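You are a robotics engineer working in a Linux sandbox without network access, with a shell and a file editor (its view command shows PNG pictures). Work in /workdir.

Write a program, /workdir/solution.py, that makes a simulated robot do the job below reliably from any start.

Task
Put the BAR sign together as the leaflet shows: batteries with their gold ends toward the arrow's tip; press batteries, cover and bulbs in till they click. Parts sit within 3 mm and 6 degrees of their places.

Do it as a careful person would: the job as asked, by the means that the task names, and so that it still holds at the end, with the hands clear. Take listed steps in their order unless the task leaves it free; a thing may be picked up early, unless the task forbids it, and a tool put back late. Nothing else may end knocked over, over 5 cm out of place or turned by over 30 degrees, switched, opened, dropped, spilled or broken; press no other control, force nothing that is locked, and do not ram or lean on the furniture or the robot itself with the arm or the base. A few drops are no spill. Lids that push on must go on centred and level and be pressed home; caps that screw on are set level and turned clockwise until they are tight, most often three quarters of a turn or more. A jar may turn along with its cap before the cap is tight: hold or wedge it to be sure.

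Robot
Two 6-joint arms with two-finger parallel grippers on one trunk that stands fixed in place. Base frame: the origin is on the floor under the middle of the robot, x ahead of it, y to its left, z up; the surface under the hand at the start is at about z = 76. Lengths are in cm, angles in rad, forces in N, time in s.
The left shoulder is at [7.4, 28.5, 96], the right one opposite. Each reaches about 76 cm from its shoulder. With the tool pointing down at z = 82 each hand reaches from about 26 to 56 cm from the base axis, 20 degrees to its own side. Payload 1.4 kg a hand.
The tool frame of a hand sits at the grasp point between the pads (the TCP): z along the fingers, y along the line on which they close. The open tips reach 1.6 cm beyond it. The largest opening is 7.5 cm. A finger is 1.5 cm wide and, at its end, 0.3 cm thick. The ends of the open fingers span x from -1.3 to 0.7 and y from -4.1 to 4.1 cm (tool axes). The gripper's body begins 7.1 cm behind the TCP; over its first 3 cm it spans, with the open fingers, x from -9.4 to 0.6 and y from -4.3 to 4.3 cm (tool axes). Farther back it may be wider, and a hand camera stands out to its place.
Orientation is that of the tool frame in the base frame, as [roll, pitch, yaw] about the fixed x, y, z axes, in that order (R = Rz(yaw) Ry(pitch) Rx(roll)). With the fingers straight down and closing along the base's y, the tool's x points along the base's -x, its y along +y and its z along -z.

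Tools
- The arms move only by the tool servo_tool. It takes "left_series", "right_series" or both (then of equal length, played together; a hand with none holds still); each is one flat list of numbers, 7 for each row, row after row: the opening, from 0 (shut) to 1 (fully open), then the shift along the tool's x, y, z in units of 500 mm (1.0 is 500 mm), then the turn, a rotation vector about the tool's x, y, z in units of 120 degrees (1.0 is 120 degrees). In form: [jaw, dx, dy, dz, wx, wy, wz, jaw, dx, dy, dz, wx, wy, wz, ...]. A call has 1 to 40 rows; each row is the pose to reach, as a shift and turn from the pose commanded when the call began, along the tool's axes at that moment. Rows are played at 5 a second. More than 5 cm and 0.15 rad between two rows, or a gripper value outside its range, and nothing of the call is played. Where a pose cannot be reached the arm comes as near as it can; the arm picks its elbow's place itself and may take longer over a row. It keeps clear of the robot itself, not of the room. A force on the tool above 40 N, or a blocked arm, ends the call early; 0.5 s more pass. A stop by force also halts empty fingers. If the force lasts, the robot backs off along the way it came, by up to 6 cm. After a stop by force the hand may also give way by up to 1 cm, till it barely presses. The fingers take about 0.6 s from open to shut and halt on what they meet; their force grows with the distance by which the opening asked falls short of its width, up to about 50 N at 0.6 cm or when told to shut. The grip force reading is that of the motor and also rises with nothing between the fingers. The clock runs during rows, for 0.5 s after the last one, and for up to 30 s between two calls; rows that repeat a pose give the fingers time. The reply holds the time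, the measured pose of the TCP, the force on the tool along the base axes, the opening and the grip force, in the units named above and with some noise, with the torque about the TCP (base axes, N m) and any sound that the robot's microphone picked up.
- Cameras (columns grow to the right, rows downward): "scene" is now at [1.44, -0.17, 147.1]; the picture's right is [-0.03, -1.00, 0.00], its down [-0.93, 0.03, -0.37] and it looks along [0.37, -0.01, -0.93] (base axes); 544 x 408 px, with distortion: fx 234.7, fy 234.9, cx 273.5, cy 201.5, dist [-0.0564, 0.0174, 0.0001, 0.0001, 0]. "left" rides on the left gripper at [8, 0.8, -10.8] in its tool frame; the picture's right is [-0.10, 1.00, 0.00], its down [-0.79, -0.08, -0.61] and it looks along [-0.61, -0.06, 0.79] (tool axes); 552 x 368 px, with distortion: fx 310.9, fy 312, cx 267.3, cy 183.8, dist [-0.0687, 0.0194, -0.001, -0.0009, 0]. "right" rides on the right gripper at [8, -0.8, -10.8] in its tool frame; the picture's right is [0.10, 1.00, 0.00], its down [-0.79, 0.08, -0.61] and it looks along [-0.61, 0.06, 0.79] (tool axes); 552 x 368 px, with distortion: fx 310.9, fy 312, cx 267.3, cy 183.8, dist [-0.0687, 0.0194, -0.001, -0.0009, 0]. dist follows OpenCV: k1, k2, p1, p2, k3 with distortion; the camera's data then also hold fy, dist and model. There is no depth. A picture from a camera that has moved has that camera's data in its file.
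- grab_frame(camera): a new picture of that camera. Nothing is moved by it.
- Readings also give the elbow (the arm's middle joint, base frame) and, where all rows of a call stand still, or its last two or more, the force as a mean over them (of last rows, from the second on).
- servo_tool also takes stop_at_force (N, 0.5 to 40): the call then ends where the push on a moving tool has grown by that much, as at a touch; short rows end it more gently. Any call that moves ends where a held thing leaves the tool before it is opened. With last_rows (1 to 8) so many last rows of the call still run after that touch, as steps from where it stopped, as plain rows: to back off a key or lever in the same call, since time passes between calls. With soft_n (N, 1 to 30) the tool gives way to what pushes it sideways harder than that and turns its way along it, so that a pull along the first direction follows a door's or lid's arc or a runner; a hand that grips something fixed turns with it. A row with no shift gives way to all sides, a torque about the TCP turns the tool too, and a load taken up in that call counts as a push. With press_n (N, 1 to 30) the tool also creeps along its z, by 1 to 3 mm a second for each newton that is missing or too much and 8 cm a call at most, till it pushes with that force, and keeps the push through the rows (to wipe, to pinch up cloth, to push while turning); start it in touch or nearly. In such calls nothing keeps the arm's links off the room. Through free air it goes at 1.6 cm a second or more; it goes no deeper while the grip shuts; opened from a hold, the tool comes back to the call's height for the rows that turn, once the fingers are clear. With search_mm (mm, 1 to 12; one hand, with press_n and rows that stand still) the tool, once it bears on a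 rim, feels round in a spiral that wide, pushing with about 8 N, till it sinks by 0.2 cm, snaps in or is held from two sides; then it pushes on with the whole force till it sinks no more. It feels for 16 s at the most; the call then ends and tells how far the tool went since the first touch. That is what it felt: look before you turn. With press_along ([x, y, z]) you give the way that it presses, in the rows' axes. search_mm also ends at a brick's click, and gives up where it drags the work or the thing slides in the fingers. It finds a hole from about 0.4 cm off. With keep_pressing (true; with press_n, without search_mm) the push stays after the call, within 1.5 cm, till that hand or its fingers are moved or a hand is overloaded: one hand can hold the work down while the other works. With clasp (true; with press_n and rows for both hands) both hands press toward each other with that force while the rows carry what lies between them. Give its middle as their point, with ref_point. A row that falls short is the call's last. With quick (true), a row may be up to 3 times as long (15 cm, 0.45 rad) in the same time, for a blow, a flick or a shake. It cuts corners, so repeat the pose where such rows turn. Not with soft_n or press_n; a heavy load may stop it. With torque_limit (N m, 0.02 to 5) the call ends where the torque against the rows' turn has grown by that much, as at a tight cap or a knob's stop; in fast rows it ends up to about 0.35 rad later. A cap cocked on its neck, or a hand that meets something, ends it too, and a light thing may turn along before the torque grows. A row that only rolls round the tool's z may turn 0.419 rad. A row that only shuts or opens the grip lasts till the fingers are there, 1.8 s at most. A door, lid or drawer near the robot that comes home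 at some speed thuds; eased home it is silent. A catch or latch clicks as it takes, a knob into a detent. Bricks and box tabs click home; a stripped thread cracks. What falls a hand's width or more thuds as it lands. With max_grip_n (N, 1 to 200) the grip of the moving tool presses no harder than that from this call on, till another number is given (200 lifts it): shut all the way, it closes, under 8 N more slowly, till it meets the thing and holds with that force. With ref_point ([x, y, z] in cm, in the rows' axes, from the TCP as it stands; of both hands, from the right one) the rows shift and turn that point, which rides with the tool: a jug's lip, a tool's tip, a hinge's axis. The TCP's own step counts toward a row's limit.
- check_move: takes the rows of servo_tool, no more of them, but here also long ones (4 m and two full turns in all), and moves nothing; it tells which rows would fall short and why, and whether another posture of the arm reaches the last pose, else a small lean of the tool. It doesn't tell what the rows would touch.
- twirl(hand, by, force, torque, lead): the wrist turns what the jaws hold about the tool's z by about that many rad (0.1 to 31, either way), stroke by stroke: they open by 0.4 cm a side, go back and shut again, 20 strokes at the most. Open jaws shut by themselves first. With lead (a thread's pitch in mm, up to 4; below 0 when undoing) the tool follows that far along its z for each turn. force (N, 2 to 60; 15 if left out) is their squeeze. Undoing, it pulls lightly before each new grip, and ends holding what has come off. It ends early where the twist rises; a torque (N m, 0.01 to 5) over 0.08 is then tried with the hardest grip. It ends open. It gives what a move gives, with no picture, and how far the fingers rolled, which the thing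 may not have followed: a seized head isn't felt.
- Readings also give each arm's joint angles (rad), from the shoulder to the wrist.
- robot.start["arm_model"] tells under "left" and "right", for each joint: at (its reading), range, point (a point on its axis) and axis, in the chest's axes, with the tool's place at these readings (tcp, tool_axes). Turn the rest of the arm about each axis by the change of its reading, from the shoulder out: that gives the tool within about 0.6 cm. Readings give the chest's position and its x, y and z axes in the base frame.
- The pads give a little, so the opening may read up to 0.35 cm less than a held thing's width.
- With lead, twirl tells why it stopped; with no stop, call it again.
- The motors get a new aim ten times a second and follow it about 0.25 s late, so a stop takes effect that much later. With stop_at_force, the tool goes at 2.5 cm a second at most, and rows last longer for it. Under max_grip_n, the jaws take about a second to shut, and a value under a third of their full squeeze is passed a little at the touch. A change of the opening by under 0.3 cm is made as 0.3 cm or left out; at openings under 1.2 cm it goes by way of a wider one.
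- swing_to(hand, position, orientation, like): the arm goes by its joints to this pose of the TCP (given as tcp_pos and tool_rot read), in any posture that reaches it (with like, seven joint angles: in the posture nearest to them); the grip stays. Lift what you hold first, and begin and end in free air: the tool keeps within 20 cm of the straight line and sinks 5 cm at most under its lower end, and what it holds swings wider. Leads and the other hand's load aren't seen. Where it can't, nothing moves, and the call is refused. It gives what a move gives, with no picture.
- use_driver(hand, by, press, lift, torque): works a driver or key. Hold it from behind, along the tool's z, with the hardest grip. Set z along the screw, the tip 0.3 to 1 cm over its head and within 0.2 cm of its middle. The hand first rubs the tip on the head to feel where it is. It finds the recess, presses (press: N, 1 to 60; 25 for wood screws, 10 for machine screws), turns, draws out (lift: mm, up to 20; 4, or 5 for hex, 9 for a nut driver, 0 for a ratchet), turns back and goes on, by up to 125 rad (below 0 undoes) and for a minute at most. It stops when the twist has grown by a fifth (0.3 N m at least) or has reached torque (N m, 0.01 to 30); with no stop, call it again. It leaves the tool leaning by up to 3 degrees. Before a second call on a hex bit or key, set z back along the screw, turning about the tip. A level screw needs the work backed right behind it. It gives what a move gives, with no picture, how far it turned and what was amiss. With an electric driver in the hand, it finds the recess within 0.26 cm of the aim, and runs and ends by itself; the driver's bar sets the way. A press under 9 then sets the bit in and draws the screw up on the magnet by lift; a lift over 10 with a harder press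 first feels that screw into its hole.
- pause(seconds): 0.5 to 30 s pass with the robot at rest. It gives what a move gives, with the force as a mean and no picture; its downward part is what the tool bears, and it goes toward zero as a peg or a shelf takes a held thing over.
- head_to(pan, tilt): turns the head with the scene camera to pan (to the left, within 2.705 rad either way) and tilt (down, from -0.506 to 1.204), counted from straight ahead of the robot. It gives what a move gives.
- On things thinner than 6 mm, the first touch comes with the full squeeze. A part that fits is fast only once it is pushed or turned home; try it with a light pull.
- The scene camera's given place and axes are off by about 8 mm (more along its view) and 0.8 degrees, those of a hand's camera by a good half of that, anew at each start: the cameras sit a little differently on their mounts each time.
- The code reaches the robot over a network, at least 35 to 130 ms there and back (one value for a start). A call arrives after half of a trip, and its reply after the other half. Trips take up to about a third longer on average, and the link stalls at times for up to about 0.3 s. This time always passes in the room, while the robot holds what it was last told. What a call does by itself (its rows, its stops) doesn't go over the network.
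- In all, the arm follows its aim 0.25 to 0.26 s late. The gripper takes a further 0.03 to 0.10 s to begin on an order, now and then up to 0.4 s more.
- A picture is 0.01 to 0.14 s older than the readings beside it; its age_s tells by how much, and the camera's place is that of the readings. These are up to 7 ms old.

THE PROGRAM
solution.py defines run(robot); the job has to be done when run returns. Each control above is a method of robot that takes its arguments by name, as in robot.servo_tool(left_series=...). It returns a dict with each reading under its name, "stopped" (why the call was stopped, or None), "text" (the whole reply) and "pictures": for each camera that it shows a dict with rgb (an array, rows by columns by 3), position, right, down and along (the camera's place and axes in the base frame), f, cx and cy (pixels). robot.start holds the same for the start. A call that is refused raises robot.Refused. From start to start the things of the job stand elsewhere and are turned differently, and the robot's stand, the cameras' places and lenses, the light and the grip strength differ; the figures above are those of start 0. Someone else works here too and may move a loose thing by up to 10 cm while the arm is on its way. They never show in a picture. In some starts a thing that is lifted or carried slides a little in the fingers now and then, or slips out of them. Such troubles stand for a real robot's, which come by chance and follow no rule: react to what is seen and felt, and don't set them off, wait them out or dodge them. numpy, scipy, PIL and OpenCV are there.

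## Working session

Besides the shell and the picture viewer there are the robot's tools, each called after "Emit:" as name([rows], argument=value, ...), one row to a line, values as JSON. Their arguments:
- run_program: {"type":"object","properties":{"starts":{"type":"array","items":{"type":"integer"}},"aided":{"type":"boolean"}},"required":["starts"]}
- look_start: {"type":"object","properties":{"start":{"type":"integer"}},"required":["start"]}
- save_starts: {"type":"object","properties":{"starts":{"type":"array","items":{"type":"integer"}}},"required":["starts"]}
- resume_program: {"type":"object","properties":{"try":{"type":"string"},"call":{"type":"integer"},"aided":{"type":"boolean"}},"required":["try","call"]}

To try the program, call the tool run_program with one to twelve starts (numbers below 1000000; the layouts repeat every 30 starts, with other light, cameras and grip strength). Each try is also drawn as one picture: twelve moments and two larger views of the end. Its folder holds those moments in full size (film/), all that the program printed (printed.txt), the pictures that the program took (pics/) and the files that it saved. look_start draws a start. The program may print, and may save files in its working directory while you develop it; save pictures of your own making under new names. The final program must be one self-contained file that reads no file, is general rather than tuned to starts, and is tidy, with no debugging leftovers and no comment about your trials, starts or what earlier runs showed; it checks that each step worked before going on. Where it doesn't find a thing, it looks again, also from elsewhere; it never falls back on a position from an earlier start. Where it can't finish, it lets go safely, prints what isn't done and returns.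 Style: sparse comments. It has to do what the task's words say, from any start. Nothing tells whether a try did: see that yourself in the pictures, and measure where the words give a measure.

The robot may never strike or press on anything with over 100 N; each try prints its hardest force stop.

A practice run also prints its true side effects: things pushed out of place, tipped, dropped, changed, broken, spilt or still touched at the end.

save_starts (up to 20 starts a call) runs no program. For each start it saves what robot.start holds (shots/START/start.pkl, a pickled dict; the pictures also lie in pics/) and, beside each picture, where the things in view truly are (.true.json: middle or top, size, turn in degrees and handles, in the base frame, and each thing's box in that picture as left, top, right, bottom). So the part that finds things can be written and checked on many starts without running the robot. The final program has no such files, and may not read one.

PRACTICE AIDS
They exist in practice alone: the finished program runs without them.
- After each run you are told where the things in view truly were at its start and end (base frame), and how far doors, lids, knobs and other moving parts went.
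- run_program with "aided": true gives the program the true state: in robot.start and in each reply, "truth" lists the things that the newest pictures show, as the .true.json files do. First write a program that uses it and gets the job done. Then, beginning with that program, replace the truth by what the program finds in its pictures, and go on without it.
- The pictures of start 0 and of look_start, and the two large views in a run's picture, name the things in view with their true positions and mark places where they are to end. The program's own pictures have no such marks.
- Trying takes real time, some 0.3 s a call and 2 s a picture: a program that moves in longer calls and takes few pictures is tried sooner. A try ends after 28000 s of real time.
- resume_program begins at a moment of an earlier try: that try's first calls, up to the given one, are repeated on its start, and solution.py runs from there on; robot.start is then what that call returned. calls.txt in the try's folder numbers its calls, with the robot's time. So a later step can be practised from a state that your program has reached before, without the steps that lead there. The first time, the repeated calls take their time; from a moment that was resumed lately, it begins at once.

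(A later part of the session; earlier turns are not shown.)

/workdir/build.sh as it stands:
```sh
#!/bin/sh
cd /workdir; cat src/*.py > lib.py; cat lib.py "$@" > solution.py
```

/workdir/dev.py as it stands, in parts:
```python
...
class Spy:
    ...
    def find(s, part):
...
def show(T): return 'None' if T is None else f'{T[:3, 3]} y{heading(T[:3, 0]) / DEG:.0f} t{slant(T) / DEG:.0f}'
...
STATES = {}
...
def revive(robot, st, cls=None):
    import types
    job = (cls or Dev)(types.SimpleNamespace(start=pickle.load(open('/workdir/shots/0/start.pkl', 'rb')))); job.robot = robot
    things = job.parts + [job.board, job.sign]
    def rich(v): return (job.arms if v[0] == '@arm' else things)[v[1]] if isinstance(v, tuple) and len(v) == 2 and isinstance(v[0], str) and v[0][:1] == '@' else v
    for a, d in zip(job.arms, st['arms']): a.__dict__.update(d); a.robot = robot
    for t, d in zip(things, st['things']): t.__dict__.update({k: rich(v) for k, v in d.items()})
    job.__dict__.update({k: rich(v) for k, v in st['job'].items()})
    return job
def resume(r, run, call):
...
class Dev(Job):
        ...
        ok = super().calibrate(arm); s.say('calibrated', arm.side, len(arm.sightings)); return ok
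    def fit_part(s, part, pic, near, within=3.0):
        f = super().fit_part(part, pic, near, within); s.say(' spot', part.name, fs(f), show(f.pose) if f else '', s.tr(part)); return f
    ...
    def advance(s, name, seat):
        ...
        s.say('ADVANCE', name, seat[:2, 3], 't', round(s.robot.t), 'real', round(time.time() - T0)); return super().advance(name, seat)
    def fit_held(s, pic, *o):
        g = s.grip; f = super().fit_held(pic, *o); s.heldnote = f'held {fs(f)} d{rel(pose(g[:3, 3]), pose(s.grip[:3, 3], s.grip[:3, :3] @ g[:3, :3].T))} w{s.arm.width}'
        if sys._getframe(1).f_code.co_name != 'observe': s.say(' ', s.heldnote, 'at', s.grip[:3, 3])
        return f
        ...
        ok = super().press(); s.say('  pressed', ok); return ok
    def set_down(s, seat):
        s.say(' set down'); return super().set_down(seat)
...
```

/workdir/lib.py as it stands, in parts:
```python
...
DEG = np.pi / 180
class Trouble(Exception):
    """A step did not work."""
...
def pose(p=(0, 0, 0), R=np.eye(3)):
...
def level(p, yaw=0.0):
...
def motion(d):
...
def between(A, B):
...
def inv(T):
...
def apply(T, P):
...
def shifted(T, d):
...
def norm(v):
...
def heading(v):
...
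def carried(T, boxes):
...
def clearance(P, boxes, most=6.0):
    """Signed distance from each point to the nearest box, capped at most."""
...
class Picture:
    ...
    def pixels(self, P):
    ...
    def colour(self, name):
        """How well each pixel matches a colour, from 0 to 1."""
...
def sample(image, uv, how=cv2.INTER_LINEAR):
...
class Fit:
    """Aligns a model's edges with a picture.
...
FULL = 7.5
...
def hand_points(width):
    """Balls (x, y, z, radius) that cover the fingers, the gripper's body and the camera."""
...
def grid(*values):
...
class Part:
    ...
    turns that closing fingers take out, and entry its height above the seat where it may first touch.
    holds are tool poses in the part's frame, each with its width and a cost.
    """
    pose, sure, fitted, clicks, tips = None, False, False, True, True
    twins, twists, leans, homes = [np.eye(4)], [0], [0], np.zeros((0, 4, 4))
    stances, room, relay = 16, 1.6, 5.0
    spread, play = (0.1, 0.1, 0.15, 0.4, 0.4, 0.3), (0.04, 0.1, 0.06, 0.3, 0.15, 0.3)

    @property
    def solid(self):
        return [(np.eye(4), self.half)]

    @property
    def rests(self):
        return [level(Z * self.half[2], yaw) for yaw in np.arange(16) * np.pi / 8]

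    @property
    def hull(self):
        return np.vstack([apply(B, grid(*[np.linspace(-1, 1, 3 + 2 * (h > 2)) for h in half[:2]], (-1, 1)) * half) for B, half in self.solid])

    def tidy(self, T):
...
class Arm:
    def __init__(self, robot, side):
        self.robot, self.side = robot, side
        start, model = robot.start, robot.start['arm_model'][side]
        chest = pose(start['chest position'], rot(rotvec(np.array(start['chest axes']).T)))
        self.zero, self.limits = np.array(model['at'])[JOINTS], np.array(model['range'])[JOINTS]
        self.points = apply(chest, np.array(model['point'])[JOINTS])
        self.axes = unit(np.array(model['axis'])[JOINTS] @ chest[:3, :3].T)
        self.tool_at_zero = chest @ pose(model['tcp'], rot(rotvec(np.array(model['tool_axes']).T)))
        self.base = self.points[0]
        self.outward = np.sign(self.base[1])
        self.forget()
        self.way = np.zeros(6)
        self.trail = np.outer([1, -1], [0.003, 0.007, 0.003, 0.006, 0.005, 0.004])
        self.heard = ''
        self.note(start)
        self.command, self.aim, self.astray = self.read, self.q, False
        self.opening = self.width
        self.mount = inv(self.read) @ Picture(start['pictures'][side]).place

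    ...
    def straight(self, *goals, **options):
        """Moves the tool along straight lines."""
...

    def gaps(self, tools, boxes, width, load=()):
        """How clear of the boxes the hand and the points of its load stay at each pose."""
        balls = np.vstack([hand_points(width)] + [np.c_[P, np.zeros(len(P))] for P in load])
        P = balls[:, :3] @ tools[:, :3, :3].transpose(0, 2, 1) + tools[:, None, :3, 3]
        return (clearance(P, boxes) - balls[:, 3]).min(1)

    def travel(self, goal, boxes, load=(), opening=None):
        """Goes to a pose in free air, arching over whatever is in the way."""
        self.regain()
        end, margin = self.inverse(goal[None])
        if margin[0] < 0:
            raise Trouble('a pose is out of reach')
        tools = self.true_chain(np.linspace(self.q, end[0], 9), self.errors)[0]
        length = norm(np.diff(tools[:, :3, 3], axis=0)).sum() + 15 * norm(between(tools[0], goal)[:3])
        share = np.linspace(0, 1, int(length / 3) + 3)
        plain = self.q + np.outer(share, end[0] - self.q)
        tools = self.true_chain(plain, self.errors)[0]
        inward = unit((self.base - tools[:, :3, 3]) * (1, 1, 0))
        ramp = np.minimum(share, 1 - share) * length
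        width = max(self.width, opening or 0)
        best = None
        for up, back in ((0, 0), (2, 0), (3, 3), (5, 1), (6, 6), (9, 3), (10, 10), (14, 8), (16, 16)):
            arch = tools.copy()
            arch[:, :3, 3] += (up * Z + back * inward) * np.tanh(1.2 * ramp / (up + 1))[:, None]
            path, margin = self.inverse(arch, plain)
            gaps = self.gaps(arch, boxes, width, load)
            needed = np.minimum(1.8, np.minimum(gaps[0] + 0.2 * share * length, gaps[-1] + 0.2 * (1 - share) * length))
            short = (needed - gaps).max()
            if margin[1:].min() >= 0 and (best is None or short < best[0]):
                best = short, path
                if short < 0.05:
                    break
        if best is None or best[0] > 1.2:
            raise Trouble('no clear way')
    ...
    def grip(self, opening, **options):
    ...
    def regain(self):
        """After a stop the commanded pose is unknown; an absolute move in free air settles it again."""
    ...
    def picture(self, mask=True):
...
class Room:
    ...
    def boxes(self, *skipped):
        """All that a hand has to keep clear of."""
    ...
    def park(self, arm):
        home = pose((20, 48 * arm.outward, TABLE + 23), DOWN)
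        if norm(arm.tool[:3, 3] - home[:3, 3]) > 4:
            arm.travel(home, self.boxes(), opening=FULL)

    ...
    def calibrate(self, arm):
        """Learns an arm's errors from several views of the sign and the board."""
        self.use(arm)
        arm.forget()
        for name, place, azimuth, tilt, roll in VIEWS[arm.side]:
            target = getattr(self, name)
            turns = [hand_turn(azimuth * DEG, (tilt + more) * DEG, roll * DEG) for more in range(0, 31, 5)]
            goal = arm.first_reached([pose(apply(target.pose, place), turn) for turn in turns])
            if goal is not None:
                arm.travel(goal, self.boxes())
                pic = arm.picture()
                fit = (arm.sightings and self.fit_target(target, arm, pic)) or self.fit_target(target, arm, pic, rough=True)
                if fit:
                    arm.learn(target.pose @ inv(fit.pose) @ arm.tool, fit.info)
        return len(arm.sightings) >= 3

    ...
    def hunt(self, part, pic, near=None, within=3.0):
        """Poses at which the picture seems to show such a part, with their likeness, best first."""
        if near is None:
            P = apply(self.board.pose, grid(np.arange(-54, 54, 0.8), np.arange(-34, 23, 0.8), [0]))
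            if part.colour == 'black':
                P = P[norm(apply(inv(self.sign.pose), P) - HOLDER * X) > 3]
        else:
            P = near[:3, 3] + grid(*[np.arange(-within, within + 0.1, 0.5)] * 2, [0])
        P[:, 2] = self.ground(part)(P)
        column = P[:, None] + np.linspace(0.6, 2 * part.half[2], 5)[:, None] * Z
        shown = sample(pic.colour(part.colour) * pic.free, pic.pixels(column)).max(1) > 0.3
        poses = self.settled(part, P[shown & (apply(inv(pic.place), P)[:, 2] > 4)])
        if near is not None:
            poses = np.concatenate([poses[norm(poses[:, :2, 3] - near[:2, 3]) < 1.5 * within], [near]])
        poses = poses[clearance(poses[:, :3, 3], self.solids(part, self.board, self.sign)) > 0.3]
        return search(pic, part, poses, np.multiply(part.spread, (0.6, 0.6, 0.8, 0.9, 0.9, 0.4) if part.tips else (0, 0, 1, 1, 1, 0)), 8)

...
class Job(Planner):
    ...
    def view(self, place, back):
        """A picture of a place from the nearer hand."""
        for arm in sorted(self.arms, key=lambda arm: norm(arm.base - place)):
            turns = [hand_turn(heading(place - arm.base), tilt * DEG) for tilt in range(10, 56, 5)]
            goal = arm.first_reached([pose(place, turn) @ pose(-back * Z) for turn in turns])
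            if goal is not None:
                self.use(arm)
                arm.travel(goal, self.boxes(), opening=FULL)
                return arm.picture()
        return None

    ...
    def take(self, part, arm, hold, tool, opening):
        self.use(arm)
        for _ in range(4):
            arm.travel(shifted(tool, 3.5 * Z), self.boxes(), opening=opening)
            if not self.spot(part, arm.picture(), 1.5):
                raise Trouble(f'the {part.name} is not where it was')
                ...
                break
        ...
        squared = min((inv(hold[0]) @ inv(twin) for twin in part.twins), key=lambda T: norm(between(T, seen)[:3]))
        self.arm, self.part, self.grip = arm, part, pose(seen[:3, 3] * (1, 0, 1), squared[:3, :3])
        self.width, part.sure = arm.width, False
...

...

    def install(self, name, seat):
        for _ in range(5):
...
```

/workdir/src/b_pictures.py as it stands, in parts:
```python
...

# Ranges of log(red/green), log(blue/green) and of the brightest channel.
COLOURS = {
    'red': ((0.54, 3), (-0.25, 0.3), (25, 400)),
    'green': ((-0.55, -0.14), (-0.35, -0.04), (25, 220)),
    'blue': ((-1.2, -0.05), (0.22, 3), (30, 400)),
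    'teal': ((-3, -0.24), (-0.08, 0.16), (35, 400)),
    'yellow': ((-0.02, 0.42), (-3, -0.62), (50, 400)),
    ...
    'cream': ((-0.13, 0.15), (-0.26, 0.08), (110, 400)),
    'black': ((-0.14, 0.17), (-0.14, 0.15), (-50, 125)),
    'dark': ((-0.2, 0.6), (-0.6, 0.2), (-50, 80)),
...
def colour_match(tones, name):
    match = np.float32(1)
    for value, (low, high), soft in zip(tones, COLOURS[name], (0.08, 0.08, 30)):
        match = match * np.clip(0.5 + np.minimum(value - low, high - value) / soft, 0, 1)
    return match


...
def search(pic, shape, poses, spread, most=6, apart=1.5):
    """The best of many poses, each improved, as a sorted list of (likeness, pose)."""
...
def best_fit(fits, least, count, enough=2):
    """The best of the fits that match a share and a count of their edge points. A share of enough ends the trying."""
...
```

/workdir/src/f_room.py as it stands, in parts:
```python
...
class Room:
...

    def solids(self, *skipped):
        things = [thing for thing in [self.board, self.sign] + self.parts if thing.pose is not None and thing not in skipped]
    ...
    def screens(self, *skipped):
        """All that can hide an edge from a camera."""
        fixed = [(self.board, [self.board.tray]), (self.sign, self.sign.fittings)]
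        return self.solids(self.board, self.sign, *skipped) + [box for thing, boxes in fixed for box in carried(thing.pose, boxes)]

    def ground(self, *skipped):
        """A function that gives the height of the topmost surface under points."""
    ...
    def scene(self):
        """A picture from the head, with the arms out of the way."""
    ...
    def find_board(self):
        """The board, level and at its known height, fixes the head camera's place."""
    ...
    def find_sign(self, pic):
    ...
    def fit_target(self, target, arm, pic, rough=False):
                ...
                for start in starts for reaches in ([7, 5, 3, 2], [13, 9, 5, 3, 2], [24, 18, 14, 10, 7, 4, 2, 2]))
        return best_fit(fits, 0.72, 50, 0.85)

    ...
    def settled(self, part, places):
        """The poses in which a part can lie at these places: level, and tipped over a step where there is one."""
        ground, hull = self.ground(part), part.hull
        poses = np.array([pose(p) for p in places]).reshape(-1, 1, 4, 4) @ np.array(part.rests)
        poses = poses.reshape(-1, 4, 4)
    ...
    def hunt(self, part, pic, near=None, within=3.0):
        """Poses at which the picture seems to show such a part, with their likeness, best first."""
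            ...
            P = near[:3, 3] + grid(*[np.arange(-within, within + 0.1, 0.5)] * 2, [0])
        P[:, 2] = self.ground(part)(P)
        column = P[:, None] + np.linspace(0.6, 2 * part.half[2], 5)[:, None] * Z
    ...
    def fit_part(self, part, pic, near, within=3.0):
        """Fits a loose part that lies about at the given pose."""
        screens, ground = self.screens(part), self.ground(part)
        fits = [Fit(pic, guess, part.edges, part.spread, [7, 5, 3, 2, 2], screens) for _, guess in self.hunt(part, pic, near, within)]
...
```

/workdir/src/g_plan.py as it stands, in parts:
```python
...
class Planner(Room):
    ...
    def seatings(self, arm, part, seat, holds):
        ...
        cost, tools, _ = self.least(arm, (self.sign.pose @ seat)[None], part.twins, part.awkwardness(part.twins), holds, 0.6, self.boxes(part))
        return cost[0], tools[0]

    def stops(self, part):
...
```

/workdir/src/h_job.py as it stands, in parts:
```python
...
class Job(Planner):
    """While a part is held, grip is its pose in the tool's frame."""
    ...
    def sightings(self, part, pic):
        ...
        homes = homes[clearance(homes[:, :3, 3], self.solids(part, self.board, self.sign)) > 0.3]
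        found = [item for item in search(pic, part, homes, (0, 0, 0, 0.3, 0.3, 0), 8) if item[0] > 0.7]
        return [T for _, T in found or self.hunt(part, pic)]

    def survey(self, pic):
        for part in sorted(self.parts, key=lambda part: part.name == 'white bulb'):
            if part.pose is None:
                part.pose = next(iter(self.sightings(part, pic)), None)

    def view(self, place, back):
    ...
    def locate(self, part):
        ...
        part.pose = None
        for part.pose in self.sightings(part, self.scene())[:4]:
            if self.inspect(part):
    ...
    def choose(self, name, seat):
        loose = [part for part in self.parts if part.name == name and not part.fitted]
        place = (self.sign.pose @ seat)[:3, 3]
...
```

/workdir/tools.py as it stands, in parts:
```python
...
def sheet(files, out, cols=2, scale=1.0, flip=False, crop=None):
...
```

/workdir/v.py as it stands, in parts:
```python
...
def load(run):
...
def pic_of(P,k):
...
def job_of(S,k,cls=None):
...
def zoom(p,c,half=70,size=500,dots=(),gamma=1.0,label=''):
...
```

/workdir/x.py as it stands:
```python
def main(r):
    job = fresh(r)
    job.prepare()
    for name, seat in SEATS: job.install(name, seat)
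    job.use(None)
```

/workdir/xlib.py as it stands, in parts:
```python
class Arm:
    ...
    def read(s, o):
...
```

View /workdir/v/a.png

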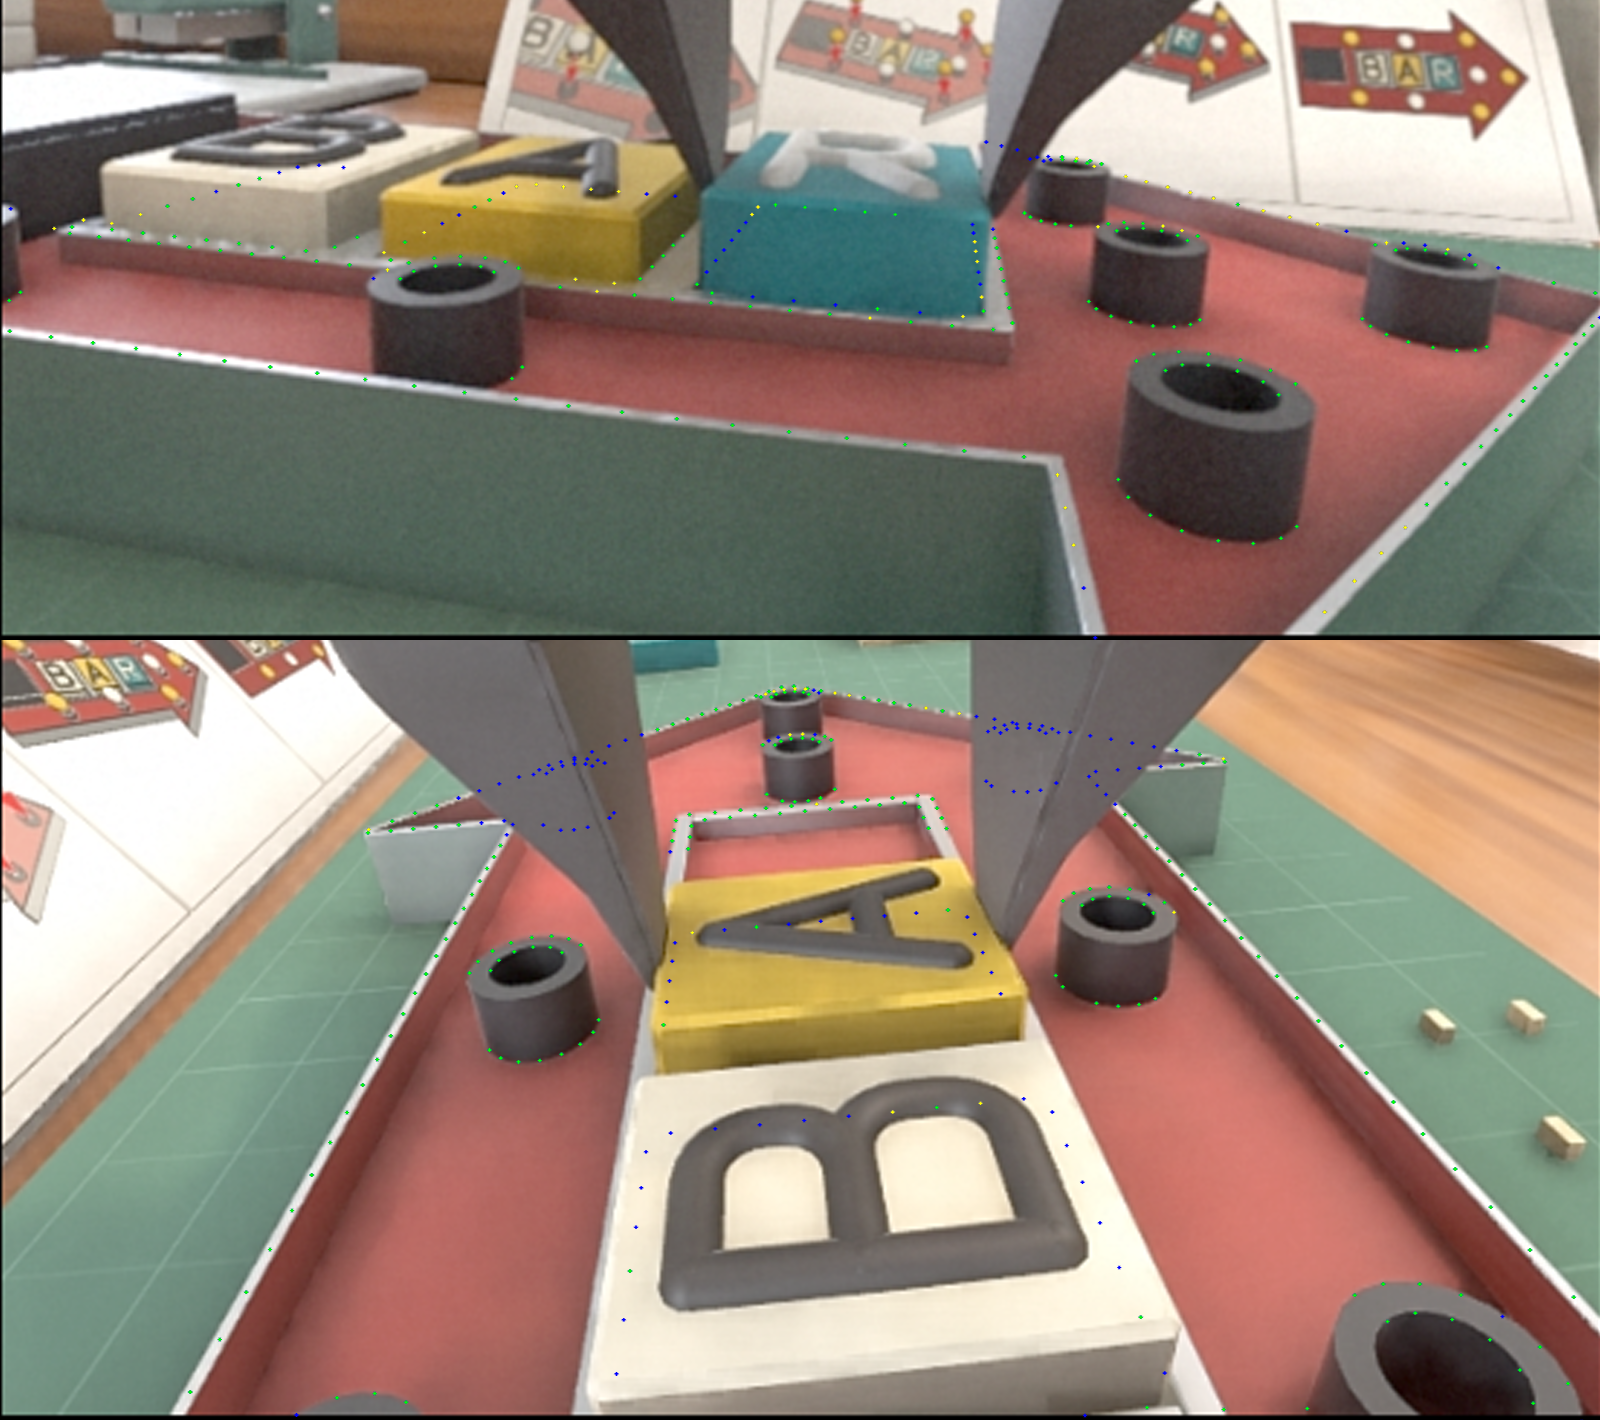

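```bash
cd /workdir && python3 - <<'E'
def sub(f,a,b):
    s=open(f).read(); assert s.count(a)==1,(f,a,s.count(a)); open(f,'w').write(s.replace(a,b))
sub('src/b_pictures.py',"'black': ((-0.14, 0.17), (-0.14, 0.15), (-50, 125)),","'black': ((-0.14, 0.17), (-0.14, 0.15), (-50, 125), (-0.2, 0.4), (-0.34, 0.15), (-50, 92)),")
sub('src/b_pictures.py',"# Ranges of log(red/green), log(blue/green) and of the brightest channel.","# Ranges of log(red/green), log(blue/green) and of the brightest channel. Glossy black also mirrors its surroundings.")
sub('src/b_pictures.py','''    match = np.float32(1)
    for value, (low, high), soft in zip(tones, COLOURS[name], (0.08, 0.08, 30)):
        match = match * np.clip(0.5 + np.minimum(value - low, high - value) / soft, 0, 1)
    return match
''','''    low, high = np.moveaxis(np.array(COLOURS[name], np.float32).reshape(-1, 3, 1, 1, 2), -1, 0)
    soft = np.array([0.08, 0.08, 30], np.float32).reshape(3, 1, 1)
    return np.clip(0.5 + np.minimum(tones - low, high - tones) / soft, 0, 1).prod(1).max(0)
''')
sub('src/f_room.py','''        return self.solids(self.board, self.sign, *skipped) + [box for thing, boxes in fixed for box in carried(thing.pose, boxes)]
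''','''        parts = [(B, half + 0.16) for B, half in self.solids(self.board, self.sign, *skipped)]
        return parts + [box for thing, boxes in fixed for box in carried(thing.pose, boxes)]
''')
sub('src/f_room.py','''        return best_fit(fits, 0.72, 50, 0.85)''','''        return best_fit(fits, 0.72 if rough else 0.66, 50, 0.85)''')
sub('src/f_room.py','''        ground, hull = self.ground(part), part.hull
''','''        ground, hull = self.ground(*self.loose), part.hull
''')
sub('src/f_room.py','''        P[:, 2] = self.ground(part)(P)''','''        P[:, 2] = self.ground(*self.loose)(P)''')
sub('src/f_room.py','''        screens, ground = self.screens(part), self.ground(part)''','''        screens, ground = self.screens(part), self.ground(*self.loose)''')
sub('src/f_room.py','''    def solids(self, *skipped):''','''    @property
    def loose(self):
        return [part for part in self.parts if not part.fitted]

    def solids(self, *skipped):''')
sub('src/g_plan.py','''        return cost[0], tools[0]
''','''        return cost[0] + (np.arccos(-tools[0, :, 2, 2]) / (28 * DEG)) ** 4, tools[0]
''')
sub('src/h_job.py','''        found = [item for item in search(pic, part, homes, (0, 0, 0, 0.3, 0.3, 0), 8) if item[0] > 0.7]
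        return [T for _, T in found or self.hunt(part, pic)]
''','''        for _, T in search(pic, part, homes, (0, 0, 0, 0.3, 0.3, 0), 8):
            yield homes[norm(homes[:, :3, 3] - T[:3, 3]).argmin()]
        yield from (T for _, T in self.hunt(part, pic))
''')
sub('src/h_job.py','''        for part in sorted(self.parts, key=lambda part: part.name == 'white bulb'):
            if part.pose is None:
                part.pose = next(iter(self.sightings(part, pic)), None)
''','''        for part in self.parts[::-1]:
            if part.pose is None:
                part.pose = next(self.sightings(part, pic), None)
''')
sub('src/h_job.py','''        for part.pose in self.sightings(part, self.scene())[:4]:''','''        for part.pose in list(self.sightings(part, self.scene()))[:4]:''')
sub('src/h_job.py','''        loose = [part for part in self.parts if part.name == name and not part.fitted]''','''        loose = [part for part in self.loose if part.name == name]''')
E
cat > t7.py <<'E'
# scene survey check on saved scene pictures
from v import *
import types
for run in sys.argv[1:]:
    P,S=load(run); k=min(k for k in P if P[k][0]=='scene'); o=P[k][4]
    st=pickle.load(open('shots/0/start.pkl','rb'))
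    j=Job(types.SimpleNamespace(start=st,head_to=lambda **k:None,grab_frame=lambda **k:o)); j.use=lambda a:None
    t=time.time(); pic=j.find_board(); j.find_sign(pic); j.survey(pic)
    truth=[t for t in o['truth'] if 'centre' in t]; sp=Spy(types.SimpleNamespace(start={'truth':truth},Refused=None))
    B=np.array([t['centre'] for t in truth if 'bulb' in t['name']]); TB=level((B[:,0].min()+11.6,B[:,1].max()+16,77.2),-np.pi/2); W=TB@inv(j.board.pose)
    s=''
    for p in j.parts:
        if p.pose is None: s+=f' {p.name}:NONE'; continue
        p.pose=W@p.pose; tt=sp.find(p); d=norm(p.pose[:2,3]-tt['centre'][:2]); sp.truth.remove(tt)
        s+=f" {p.name[0]}{d:.1f}"+(f"/{(heading(p.pose[:3,0])/DEG-tt['yaw']+180)%360-180:.0f}" if 'bulb' not in p.name else '')
    print(run,s,round(time.time()-t,1))
E
./build.sh && python3 t7.py 017_start0 017_start2 016_start{1,4,5,8,11,13,14,18} 2>&1 | tail -20
```

```text
017_start0  b0.5/-5 b0.3/6 c0.3/-93 t0.1/-1 t1.4/-4 t0.3/-4 w0.0 w0.0 w0.0 y0.0 y0.0 y0.0 y0.0 y0.0 7.0
017_start2  b0.3/-17 b9.6/179 c0.6/85 t0.2/-1 t0.3/4 t0.2/2 w0.0 w0.0 w0.0 y0.0 y0.0 y0.0 y0.0 y0.0 5.8
Traceback (most recent call last):
  File "/workdir/t7.py", line 5, in <module>
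    P,S=load(run); k=min(k for k in P if P[k][0]=='scene'); o=P[k][4]
        ~~~~^^^^^
  File "/workdir/v.py", line 9, in load
    return P,pickle.load(open(run+'/states.pkl','rb'))
                         ~~~~^^^^^^^^^^^^^^^^^^^^^^^^
FileNotFoundError: [Errno 2] No such file or directory: '/workdir/runs/016_start1/states.pkl'
```

```bash
cd /workdir && sed -i "s#    return P,pickle.load(open(run+'/states.pkl','rb'))#    return P,(pickle.load(open(run+'/states.pkl','rb')) if os.path.exists(run+'/states.pkl') else {})#" v.py && python3 t7.py 016_start{1,4,5,8,11,13,14,18} 2>&1 | tail -20
cat > t6.py <<'E'
from v import *
P,S=load('017_start2'); k=min(k for k in P if P[k][0]=='scene'); j=job_of(S,31); p=pic_of(P,k); p.place=j.eye
b=j.parts[0]; b.pose=None; j.parts[1].pose=None
H=j.hunt(b,p)
for l,T in H: print(round(l,2),show(T))
im=zoom(p,(40,18,77),half=40,size=800,dots=[([T[:3,3] for l,T in H],(0,255,0))])
p.raw=np.repeat((p.colour('blue')*255).astype(np.uint8)[...,None],3,2)
sheet([im,zoom(p,(40,18,77),half=40,size=800)],'v/a.png',2)
uv=p.pixels(np.array([[35.9,20.2+d,77.2] for d in (-2,-1.3,-.6,0,.6,1.3)])); print(np.array([sample(x,uv) for x in p.tones]).T)
E
python3 t6.py
```

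```text
016_start1  b0.4/11 b0.1/-8 c0.3/-175 t0.1/3 t0.2/-4 t0.1/1 w0.0 w0.0 w0.0 y0.0 y0.0 y0.0 y0.0 y0.0 5.6
016_start4  b0.0/5 b0.2/0 c0.4/-9 t0.3/-1 t0.1/-1 t1.3/0 w0.0 w0.0 w0.0 y0.0 y0.0 y0.0 y0.0 y0.0 5.9
016_start5  b0.5/-17 b7.4/-176 c0.3/6 t0.5/-3 t0.7/-1 t0.2/-2 w0.0 w0.0 w0.0 y0.0 y0.0 y0.0 y0.0 y0.0 6.3
016_start8  b0.8/-5 b0.4/5 c0.3/-177 t0.5/-0 t0.8/-7 t1.0/-178 w0.0 w0.0 w0.0 y0.0 y0.0 y0.0 y0.0 y0.0 6.6
016_start11  b0.3/-5 b0.1/-1 c0.8/-91 t0.1/-0 t0.1/0 t0.3/-2 w0.0 w0.0 w0.0 y0.0 y0.0 y0.0 y0.0 y0.0 5.7
016_start13  b0.4/-5 b0.5/-3 c0.5/-0 t0.6/0 t0.7/-4 t2.2/37 w0.0 w0.0 w0.0 y0.0 y0.0 y0.0 y0.0 y0.0 6.4
016_start14  b0.2/-0 b0.2/-3 c0.6/-2 t0.1/3 t0.1/-1 t0.1/-8 w0.0 w0.0 w0.0 y0.0 y0.0 y0.0 y0.0 y0.0 5.5
016_start18  b0.3/-3 b0.1/0 c0.1/-3 t0.1/1 t0.2/1 t0.4/-3 w0.0 w0.0 w0.0 y0.0 y0.0 y0.0 y0.0 y0.0 5.2
0.93 [44.16 14.84 77.93] y-90 t3
0.89 [43.79 14.65 78.09] y-107 t10
0.82 [36.2  20.1  76.73] y89 t7
0.74 [44.22 16.5  77.84] y89 t2
0.71 [44.36 16.09 77.91] y48 t7
0.69 [ 50.06 -57.85  76.66] y117 t2
0.67 [ 54.27 -57.73  76.73] y-29 t3
0.65 [43.52 15.97 78.22] y147 t3
[[ -0.14   0.38 142.15]
 [ -0.18   0.41 150.8 ]
 [ -0.17   0.39 149.34]
 [ -0.15   0.35 140.87]
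 [  0.01   0.08 127.92]
 [  0.15  -0.3  179.62]]
```

```bash
cd /workdir && cat > ed.py <<'E'
def sub(f,a,b):
    f=f if '/' in f or f.endswith('.py') else __import__('glob').glob(f'/workdir/src/{f}_*.py')[0]
    s=open(f).read(); assert s.count(a)==1,(f,a,s.count(a)); open(f,'w').write(s.replace(a,b))
def cut(f,a,b,new):
    f=f if '/' in f or f.endswith('.py') else __import__('glob').glob(f'/workdir/src/{f}_*.py')[0]
    s=open(f).read(); assert s.count(a)==1,(f,a,s.count(a)); i=s.index(a); j=s.index(b,i+1) if b else len(s); open(f,'w').write(s[:i]+new+s[j:])
E
python3 - <<'E'
from ed import *
cut('f',"        poses = poses[clearance(poses[:, :3, 3]","    def fit_part",'''        others = self.solids(part, self.board, self.sign)
        spread = np.multiply(part.spread, (0.6, 0.6, 0.8, 0.9, 0.9, 0.4) if part.tips else (0, 0, 1, 1, 1, 0))
        found = search(pic, part, poses[clearance(poses[:, :3, 3], others) > 0.3], spread, 8)
        return [item for item in found if clearance(item[1][:3, 3], others) > 0.3]

''')
E
./build.sh && python3 t7.py 017_start2 016_start5 && ./build.sh dev.py x.py
```

```text
017_start2  b0.5/-2 b0.2/0 c0.6/85 t0.2/-1 t0.3/4 t0.2/2 w0.0 w0.0 w0.0 y0.0 y0.0 y0.0 y0.0 y0.0 6.3
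016_start5  b0.6/-11 b0.4/-1 c0.3/6 t0.5/-3 t0.7/-1 t0.2/-2 w0.0 w0.0 w0.0 y0.0 y0.0 y0.0 y0.0 y0.0 6.8
```

```bash
cd /workdir && python3 - <<'E'
from ed import *
sub('e',"        self.heard = ''\n","        self.heard, self.load = '', np.zeros((0, 3))\n")
cut('e',"    def gaps(self","        P = balls",'''    def gaps(self, tools, boxes, width):
        """How clear of the boxes the hand and the points of its load stay at each pose."""
        balls = np.vstack([hand_points(width), np.c_[self.load, np.zeros(len(self.load))]])
''')
sub('e',"    def travel(self, goal, boxes, load=(), opening=None):","    def travel(self, goal, boxes, opening=FULL):")
sub('e',"        width = max(self.width, opening or 0)\n","        opening = self.opening if len(self.load) else opening\n")
sub('e',"self.gaps(arch, boxes, width, load)","self.gaps(arch, boxes, max(self.width, opening))")
sub('f',"arm.travel(home, self.boxes(), opening=FULL)","arm.travel(home, self.boxes())")
sub('h',"arm.travel(goal, self.boxes(), opening=FULL)","arm.travel(goal, self.boxes())")
sub('h',"self.boxes(), opening=opening)","self.boxes(), opening)")
cut('h',"        self.arm, self.part, self.grip = arm, part, pose(seen","    def fit_held",'''        self.arm, self.part, self.width, part.sure = arm, part, arm.width, False
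        self.grip = self.anchor = pose(seen[:3, 3] * (1, 0, 1), squared[:3, :3])
        arm.load = apply(self.grip, part.hull)
        arm.straight(shifted(arm.tool, 3.5 * Z))
        self.fit_held(arm.picture(), pose(self.grip[:3, 3], seen[:3, :3]))

''')
cut('h',"    def fit_held","    def set_down",'''    def holding(self):
        return self.part is not None and self.arm.width > self.width - 0.7

    def fit_held(self, pic, *others):
        """Measures how the part sits in the fingers. The anchor, its last trusted grip, stands in for what the picture can't tell."""
        arm, part, tool = self.arm, self.part, self.arm.tool
        if not self.holding():
            raise Trouble(f'the {part.name} slipped out')
        screens = self.screens(part) + carried(self.sign.pose, self.sign.frames)

        def guesses():
            yield tool @ self.anchor, tool @ self.grip
            steps = grid([0], np.arange(-3, 4) * 0.15, [0], np.arange(-3, 4) * 0.4, [0], np.arange(-3, 4) * 0.4)
            middle = pose(self.grip[:3, 3])
            poses = tool @ middle @ np.array([motion(d) for d in steps]) @ inv(middle) @ self.grip
            yield from ((tool @ grip, None) for grip in others)
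            yield from ((T, None) for _, T in search(pic, part, poses, [0.06] * 3 + [0.2] * 3, 4, 0.5))

        fit = best_fit((Fit(pic, guess, part.edges, part.play, reaches, screens, pose(guess[:3, 3], tool[:3, :3]), start)
                        for guess, start in guesses() for reaches in ([4, 3, 2, 2], [10, 7, 4, 3, 2, 2])), 0.55, 14, 0.8)
        if not fit:
            raise Trouble(f'the {part.name} is not seen in the hand')
        self.grip, part.pose = inv(tool) @ fit.pose, fit.pose
        arm.load = apply(self.grip, part.hull)
        if norm(between(self.anchor, self.grip) * (3, 3, 3, 1, 1, 1)) > 0.45:
            self.anchor = self.grip
        return fit

    def carry(self, place):
        self.part.pose = None
        self.arm.travel(place @ inv(self.grip), self.boxes())

    def drop_grip(self):
        self.part.pose, self.arm.load = self.arm.tool @ self.grip, np.zeros((0, 3))
        self.arm = self.part = self.grip = None

    def release(self):
        arm = self.arm
        arm.regain()
        arm.grip(self.width + self.part.room / 2)
        self.drop_grip()
        arm.straight(shifted(arm.tool, 4 * Z), free=False)
        arm.grip(FULL)
        return arm.picture()

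''')
cut('h',"    def install",None,'''    def recover(self, seat):
        """Gets the hands up and empty after a step that failed."""
        for arm in self.arms:
            arm.regain()
            if arm is self.arm and not self.holding():
                self.drop_grip()
            if arm is not self.arm and arm.opening == 0:
                arm.grip(arm.width + 1)
            if arm.gaps(arm.tool[None], self.boxes(self.part), arm.width)[0] < 2:
                arm.straight(shifted(arm.tool, 3 * Z), free=False)
        if self.part:
            self.set_down(seat)

    def install(self, name, seat):
        upset = False
        for _ in range(10):
            try:
                if upset:
                    self.recover(seat)
                upset = False
                if self.advance(name, seat):
                    return
            except Trouble as trouble:
                print(f'Trying again: {trouble}.')
                upset = True
        raise Trouble(f'the {name} is not in its place')


''')
E
./build.sh dev.py x.py && python3 -c "import solution"
```

```text
(no output)
```

Emit:
run_program(starts=[0,2,3,9], aided=true)

```text
start 0: the program ran to its end; ended at 579 s after 351 calls; force stops 0; side effects: none; picture: runs/018_start0/film.png
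truly, at the start (base frame, cm): cream letter tile middle [55.3, -35.4, 78.2], turned -96.0 degrees; yellow letter tile middle [55.9, -28.0, 78.2], turned 111.0 degrees; teal letter tile middle [62.1, -19.5, 78.2], turned -81.0 degrees; yellow globe bulb middle [43.9, -21.5, 79.9], turned -90.0 degrees; yellow globe bulb middle [49.7, -21.5, 79.9], turned -90.0 degrees; white globe bulb middle [43.9, -33.5, 79.9], turned -90.0 degrees; white globe bulb middle [49.7, -33.5, 79.9], turned -90.0 degrees; yellow globe bulb middle [49.7, -27.5, 79.9], turned -90.0 degrees; yellow globe bulb middle [49.7, -39.5, 79.9], turned -90.0 degrees; white globe bulb middle [43.9, -39.5, 79.9], turned -90.0 degrees; yellow globe bulb middle [43.9, -27.5, 79.9], turned -90.0 degrees; battery middle [34.9, 18.8, 76.7], turned 135.0 degrees; battery middle [38.9, 25.5, 77.4], turned -179.0 degrees; battery cover middle [66.0, -41.2, 78.2], turned 9.0 degrees; blunt pencil middle [42.5, -65.1, 76.4], turned -91.0 degrees; blunt pencil middle [44.7, -65.1, 76.4], turned -90.0 degrees
truly, at the end (base frame, cm): cream letter tile middle [55.9, 20.9, 80.0], turned -90.0 degrees; yellow letter tile middle [56.0, 15.5, 80.0], turned -90.0 degrees; teal letter tile middle [56.0, 10.1, 80.0], turned -90.0 degrees; yellow globe bulb middle [43.9, -21.5, 79.9], turned -90.0 degrees; yellow globe bulb middle [49.7, -21.5, 79.9], turned -90.0 degrees; white globe bulb middle [43.9, -33.5, 79.9], turned -90.0 degrees; white globe bulb middle [34.5, 10.3, 78.0], turned -29.0 degrees; yellow globe bulb middle [49.7, -27.5, 79.9], turned -90.0 degrees; yellow globe bulb middle [49.7, -39.5, 79.9], turned -90.0 degrees; white globe bulb middle [43.9, -39.5, 79.9], turned -90.0 degrees; yellow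 globe bulb middle [43.9, -27.5, 79.9], turned -90.0 degrees; battery cover middle [56.0, 28.4, 80.1], turned -90.0 degrees; arrow sign middle [56.0, 14.8, 78.8], turned -90.0 degrees; green project board middle [55.5, -5.5, 77.5], turned -90.0 degrees; blunt pencil middle [42.5, -65.1, 76.4], turned -91.0 degrees; blunt pencil middle [44.7, -65.1, 76.4], turned -90.0 degrees
truly, parts that move: coin tube rack slides from 0 (shut) to 40 (open) mm: -0 at the start, -0 to -0 on the way, -0 at the end; coin sorter crank turns from 0 (shut) to 360 (open) degrees: -0 at the start, -0 to -0 on the way, -0 at the end
EXC                         ~~~~~~~~~~~^^^^^^^^^^^^
  File "solution.py", line 1507, in install
    raise Trouble(f'the {name} is not in its place')
<run_path>.Trouble: the white bulb is not in its place

start 2: the program ran to its end; ended at 657 s after 428 calls; force stops 0; side effects: marquee bulb3 is still touched; picture: runs/018_start2/film.png
truly, at the start (base frame, cm): cream letter tile middle [56.7, -32.0, 78.2], turned -90.0 degrees; yellow letter tile middle [62.4, -23.8, 78.2], turned 58.0 degrees; teal letter tile middle [57.9, -41.6, 78.2], turned -141.0 degrees; yellow globe bulb middle [43.9, -21.5, 79.9], turned -90.0 degrees; yellow globe bulb middle [49.7, -21.5, 79.9], turned -90.0 degrees; white globe bulb middle [43.9, -33.5, 79.9], turned -90.0 degrees; white globe bulb middle [49.7, -33.5, 79.9], turned -90.0 degrees; yellow globe bulb middle [49.7, -27.5, 79.9], turned -90.0 degrees; yellow globe bulb middle [49.7, -39.5, 79.9], turned -90.0 degrees; white globe bulb middle [43.9, -39.5, 79.9], turned -90.0 degrees; yellow globe bulb middle [43.9, -27.5, 79.9], turned -90.0 degrees; battery middle [43.7, 17.0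, 77.9], turned -90.0 degrees; battery middle [35.5, 22.1, 76.7], turned 91.0 degrees; battery cover middle [69.8, -40.9, 78.2], turned -80.0 degrees; green project board middle [55.5, -5.5, 77.5], turned -90.0 degrees; arrow sign middle [56.0, 14.9, 78.8], turned -90.0 degrees
truly, at the end (base frame, cm): cream letter tile middle [56.0, 20.9, 80.0], turned -90.0 degrees; yellow letter tile middle [56.0, 15.5, 80.0], turned -90.0 degrees; teal letter tile middle [56.0, 10.1, 80.0], turned -90.0 degrees; yellow globe bulb middle [43.9, -21.5, 79.9], turned -90.0 degrees; yellow globe bulb middle [49.7, -21.5, 79.9], turned -90.0 degrees; white globe bulb middle [43.9, -33.5, 79.9], turned -90.0 degrees; white globe bulb middle [34.6, 9.9, 81.3], turned -60.0 degrees; yellow globe bulb middle [49.7, -27.5, 79.9], turned -90.0 degrees; yellow globe bulb middle [49.7, -39.5, 79.9], turned -90.0 degrees; white globe bulb middle [43.9, -39.5, 79.9], turned -90.0 degrees; yellow globe bulb middle [43.9, -27.5, 79.9], turned -90.0 degrees; battery cover middle [56.0, 28.4, 80.1], turned 90.0 degrees; arrow sign middle [56.0, 14.9, 78.8], turned -90.0 degrees; green project board middle [55.5, -5.5, 77.5], turned -90.0 degrees; blunt pencil middle [42.5, -65.1, 76.4], turned -91.0 degrees; blunt pencil middle [44.7, -65.1, 76.4], turned -90.0 degrees
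truly, parts that move: coin tube rack slides from 0 (shut) to 40 (open) mm: -0 at the start, -0 to -0 on the way, -0 at the end; coin sorter crank turns from 0 (shut) to 360 (open) degrees: -0 at the start, -0 to -0 on the way, -0 at the end
EXC                         ~~~~~~~~~~~^^^^^^^^^^^^
  File "solution.py", line 1507, in install
    raise Trouble(f'the {name} is not in its place')
<run_path>.Trouble: the white bulb is not in its place

start 3: the program ran to its end; ended at 255 s after 164 calls; force stops 0; side effects: marquee cell0 is still touched; picture: runs/018_start3/film.png
truly, at the start (base frame, cm): cream letter tile middle [63.5, -23.7, 78.2], turned 165.0 degrees; yellow letter tile middle [70.8, -23.8, 78.2], turned 82.0 degrees; teal letter tile middle [71.1, -30.6, 78.2], turned 9.0 degrees; yellow globe bulb middle [48.9, -16.5, 79.9], turned -90.0 degrees; yellow globe bulb middle [54.7, -16.5, 79.9], turned -90.0 degrees; white globe bulb middle [48.9, -28.5, 79.9], turned -90.0 degrees; white globe bulb middle [54.7, -28.5, 79.9], turned -90.0 degrees; yellow globe bulb middle [54.7, -22.5, 79.9], turned -90.0 degrees; yellow globe bulb middle [54.7, -34.5, 79.9], turned -90.0 degrees; white globe bulb middle [48.9, -34.5, 79.9], turned -90.0 degrees; yellow globe bulb middle [48.9, -22.5, 79.9], turned -90.0 degrees; battery middle [42.3, 19.4, 76.7], turned 114.0 degrees; battery middle [40.1, 32.9, 76.7], turned -143.0 degrees; battery cover middle [70.3, -39.4, 78.2], turned 102.0 degrees; blunt pencil middle [47.5, -60.1, 76.4], turned -91.0 degrees; blunt pencil middle [49.7, -60.1, 76.4], turned -90.0 degrees
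truly, at the end (base frame, cm): cream letter tile middle [63.5, -23.7, 78.2], turned 165.0 degrees; yellow letter tile middle [70.8, -23.8, 78.2], turned 82.0 degrees; teal letter tile middle [71.1, -30.6, 78.2], turned 9.0 degrees; yellow globe bulb middle [48.9, -16.5, 79.9], turned -90.0 degrees; yellow globe bulb middle [54.7, -16.5, 79.9], turned -90.0 degrees; white globe bulb middle [48.9, -28.5, 79.9], turned -90.0 degrees; white globe bulb middle [54.7, -28.5, 79.9], turned -90.0 degrees; yellow globe bulb middle [54.7, -22.5, 79.9], turned -90.0 degrees; yellow globe bulb middle [54.7, -34.5, 79.9], turned -90.0 degrees; white globe bulb middle [48.9, -34.5, 79.9], turned -90.0 degrees; yellow globe bulb middle [48.9, -22.5, 79.9], turned -90.0 degrees; battery middle [39.4, 15.6, 80.2], turned 90.0 degrees; battery middle [29.5, 15.6, 76.7], turned 67.0 degrees; battery cover middle [70.3, -39.4, 78.2], turned 102.0 degrees; arrow sign middle [61.0, 19.9, 78.8], turned -90.0 degrees; green project board middle [60.5, -0.5, 77.5], turned -90.0 degrees
truly, parts that move: coin tube rack slides from 0 (shut) to 40 (open) mm: -0 at the start, -0 to -0 on the way, -0 at the end
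EXC                            ~~~~~~~~~~~^^^^^^^^^^^^
  File "solution.py", line 1507, in install
    raise Trouble(f'the {name} is not in its place')
<run_path>.Trouble: the battery is not in its place

start 9: the program did not end by itself; ended at 8 s after 6 calls; force stops 0; side effects: none; picture: runs/018_start9/film.png
truly, at the start (base frame, cm): cream letter tile middle [61.0, -46.9, 78.2], turned -85.0 degrees; yellow letter tile middle [71.0, -31.0, 78.2], turned -90.0 degrees; teal letter tile middle [63.9, -29.9, 78.2], turned -4.0 degrees; yellow globe bulb middle [48.9, -26.5, 79.9], turned -90.0 degrees; yellow globe bulb middle [54.7, -26.5, 79.9], turned -90.0 degrees; white globe bulb middle [48.9, -38.5, 79.9], turned -90.0 degrees; white globe bulb middle [54.7, -38.5, 79.9], turned -90.0 degrees; yellow globe bulb middle [54.7, -32.5, 79.9], turned -90.0 degrees; yellow globe bulb middle [54.7, -44.5, 79.9], turned -90.0 degrees; white globe bulb middle [48.9, -44.5, 79.9], turned -90.0 degrees; yellow globe bulb middle [48.9, -32.5, 79.9], turned -90.0 degrees; battery middle [42.2, 10.7, 76.7], turned 141.0 degrees; battery middle [40.1, 20.9, 76.7], turned 145.0 degrees; battery cover middle [70.2, -40.6, 78.2], turned 36.0 degrees; arrow sign middle [61.0, 9.9, 78.8], turned -90.0 degrees; green project board middle [60.5, -10.5, 77.5], turned -90.0 degrees
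truly, at the end (base frame, cm): cream letter tile middle [61.0, -46.9, 78.2], turned -85.0 degrees; yellow letter tile middle [71.0, -31.0, 78.2], turned -90.0 degrees; teal letter tile middle [63.9, -29.9, 78.2], turned -4.0 degrees; yellow globe bulb middle [48.9, -26.5, 79.9], turned -90.0 degrees; yellow globe bulb middle [54.7, -26.5, 79.9], turned -90.0 degrees; white globe bulb middle [48.9, -38.5, 79.9], turned -90.0 degrees; white globe bulb middle [54.7, -38.5, 79.9], turned -90.0 degrees; yellow globe bulb middle [54.7, -32.5, 79.9], turned -90.0 degrees; yellow globe bulb middle [54.7, -44.5, 79.9], turned -90.0 degrees; white globe bulb middle [48.9, -44.5, 79.9], turned -90.0 degrees; yellow globe bulb middle [48.9, -32.5, 79.9], turned -90.0 degrees; battery middle [42.2, 10.7, 76.7], turned 141.0 degrees; battery middle [40.1, 20.9, 76.7], turned 145.0 degrees; battery cover middle [70.2, -40.6, 78.2], turned 36.0 degrees; teal t-shirt middle [34.1, 63.9, 79.1], its own corners (two of the hem, then the upper outer ends) [[30.9, 62.8, 76.9], [33.5, 62.1, 76.1], [39.9, 55.3, 76.1], [31.4, 73.9, 76.2]], the middle of its top edge [38.5, 65.6, 76.2], 21% lying open; blunt pencil middle [47.5, -70.1, 76.4], turned -91.0 degrees
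```

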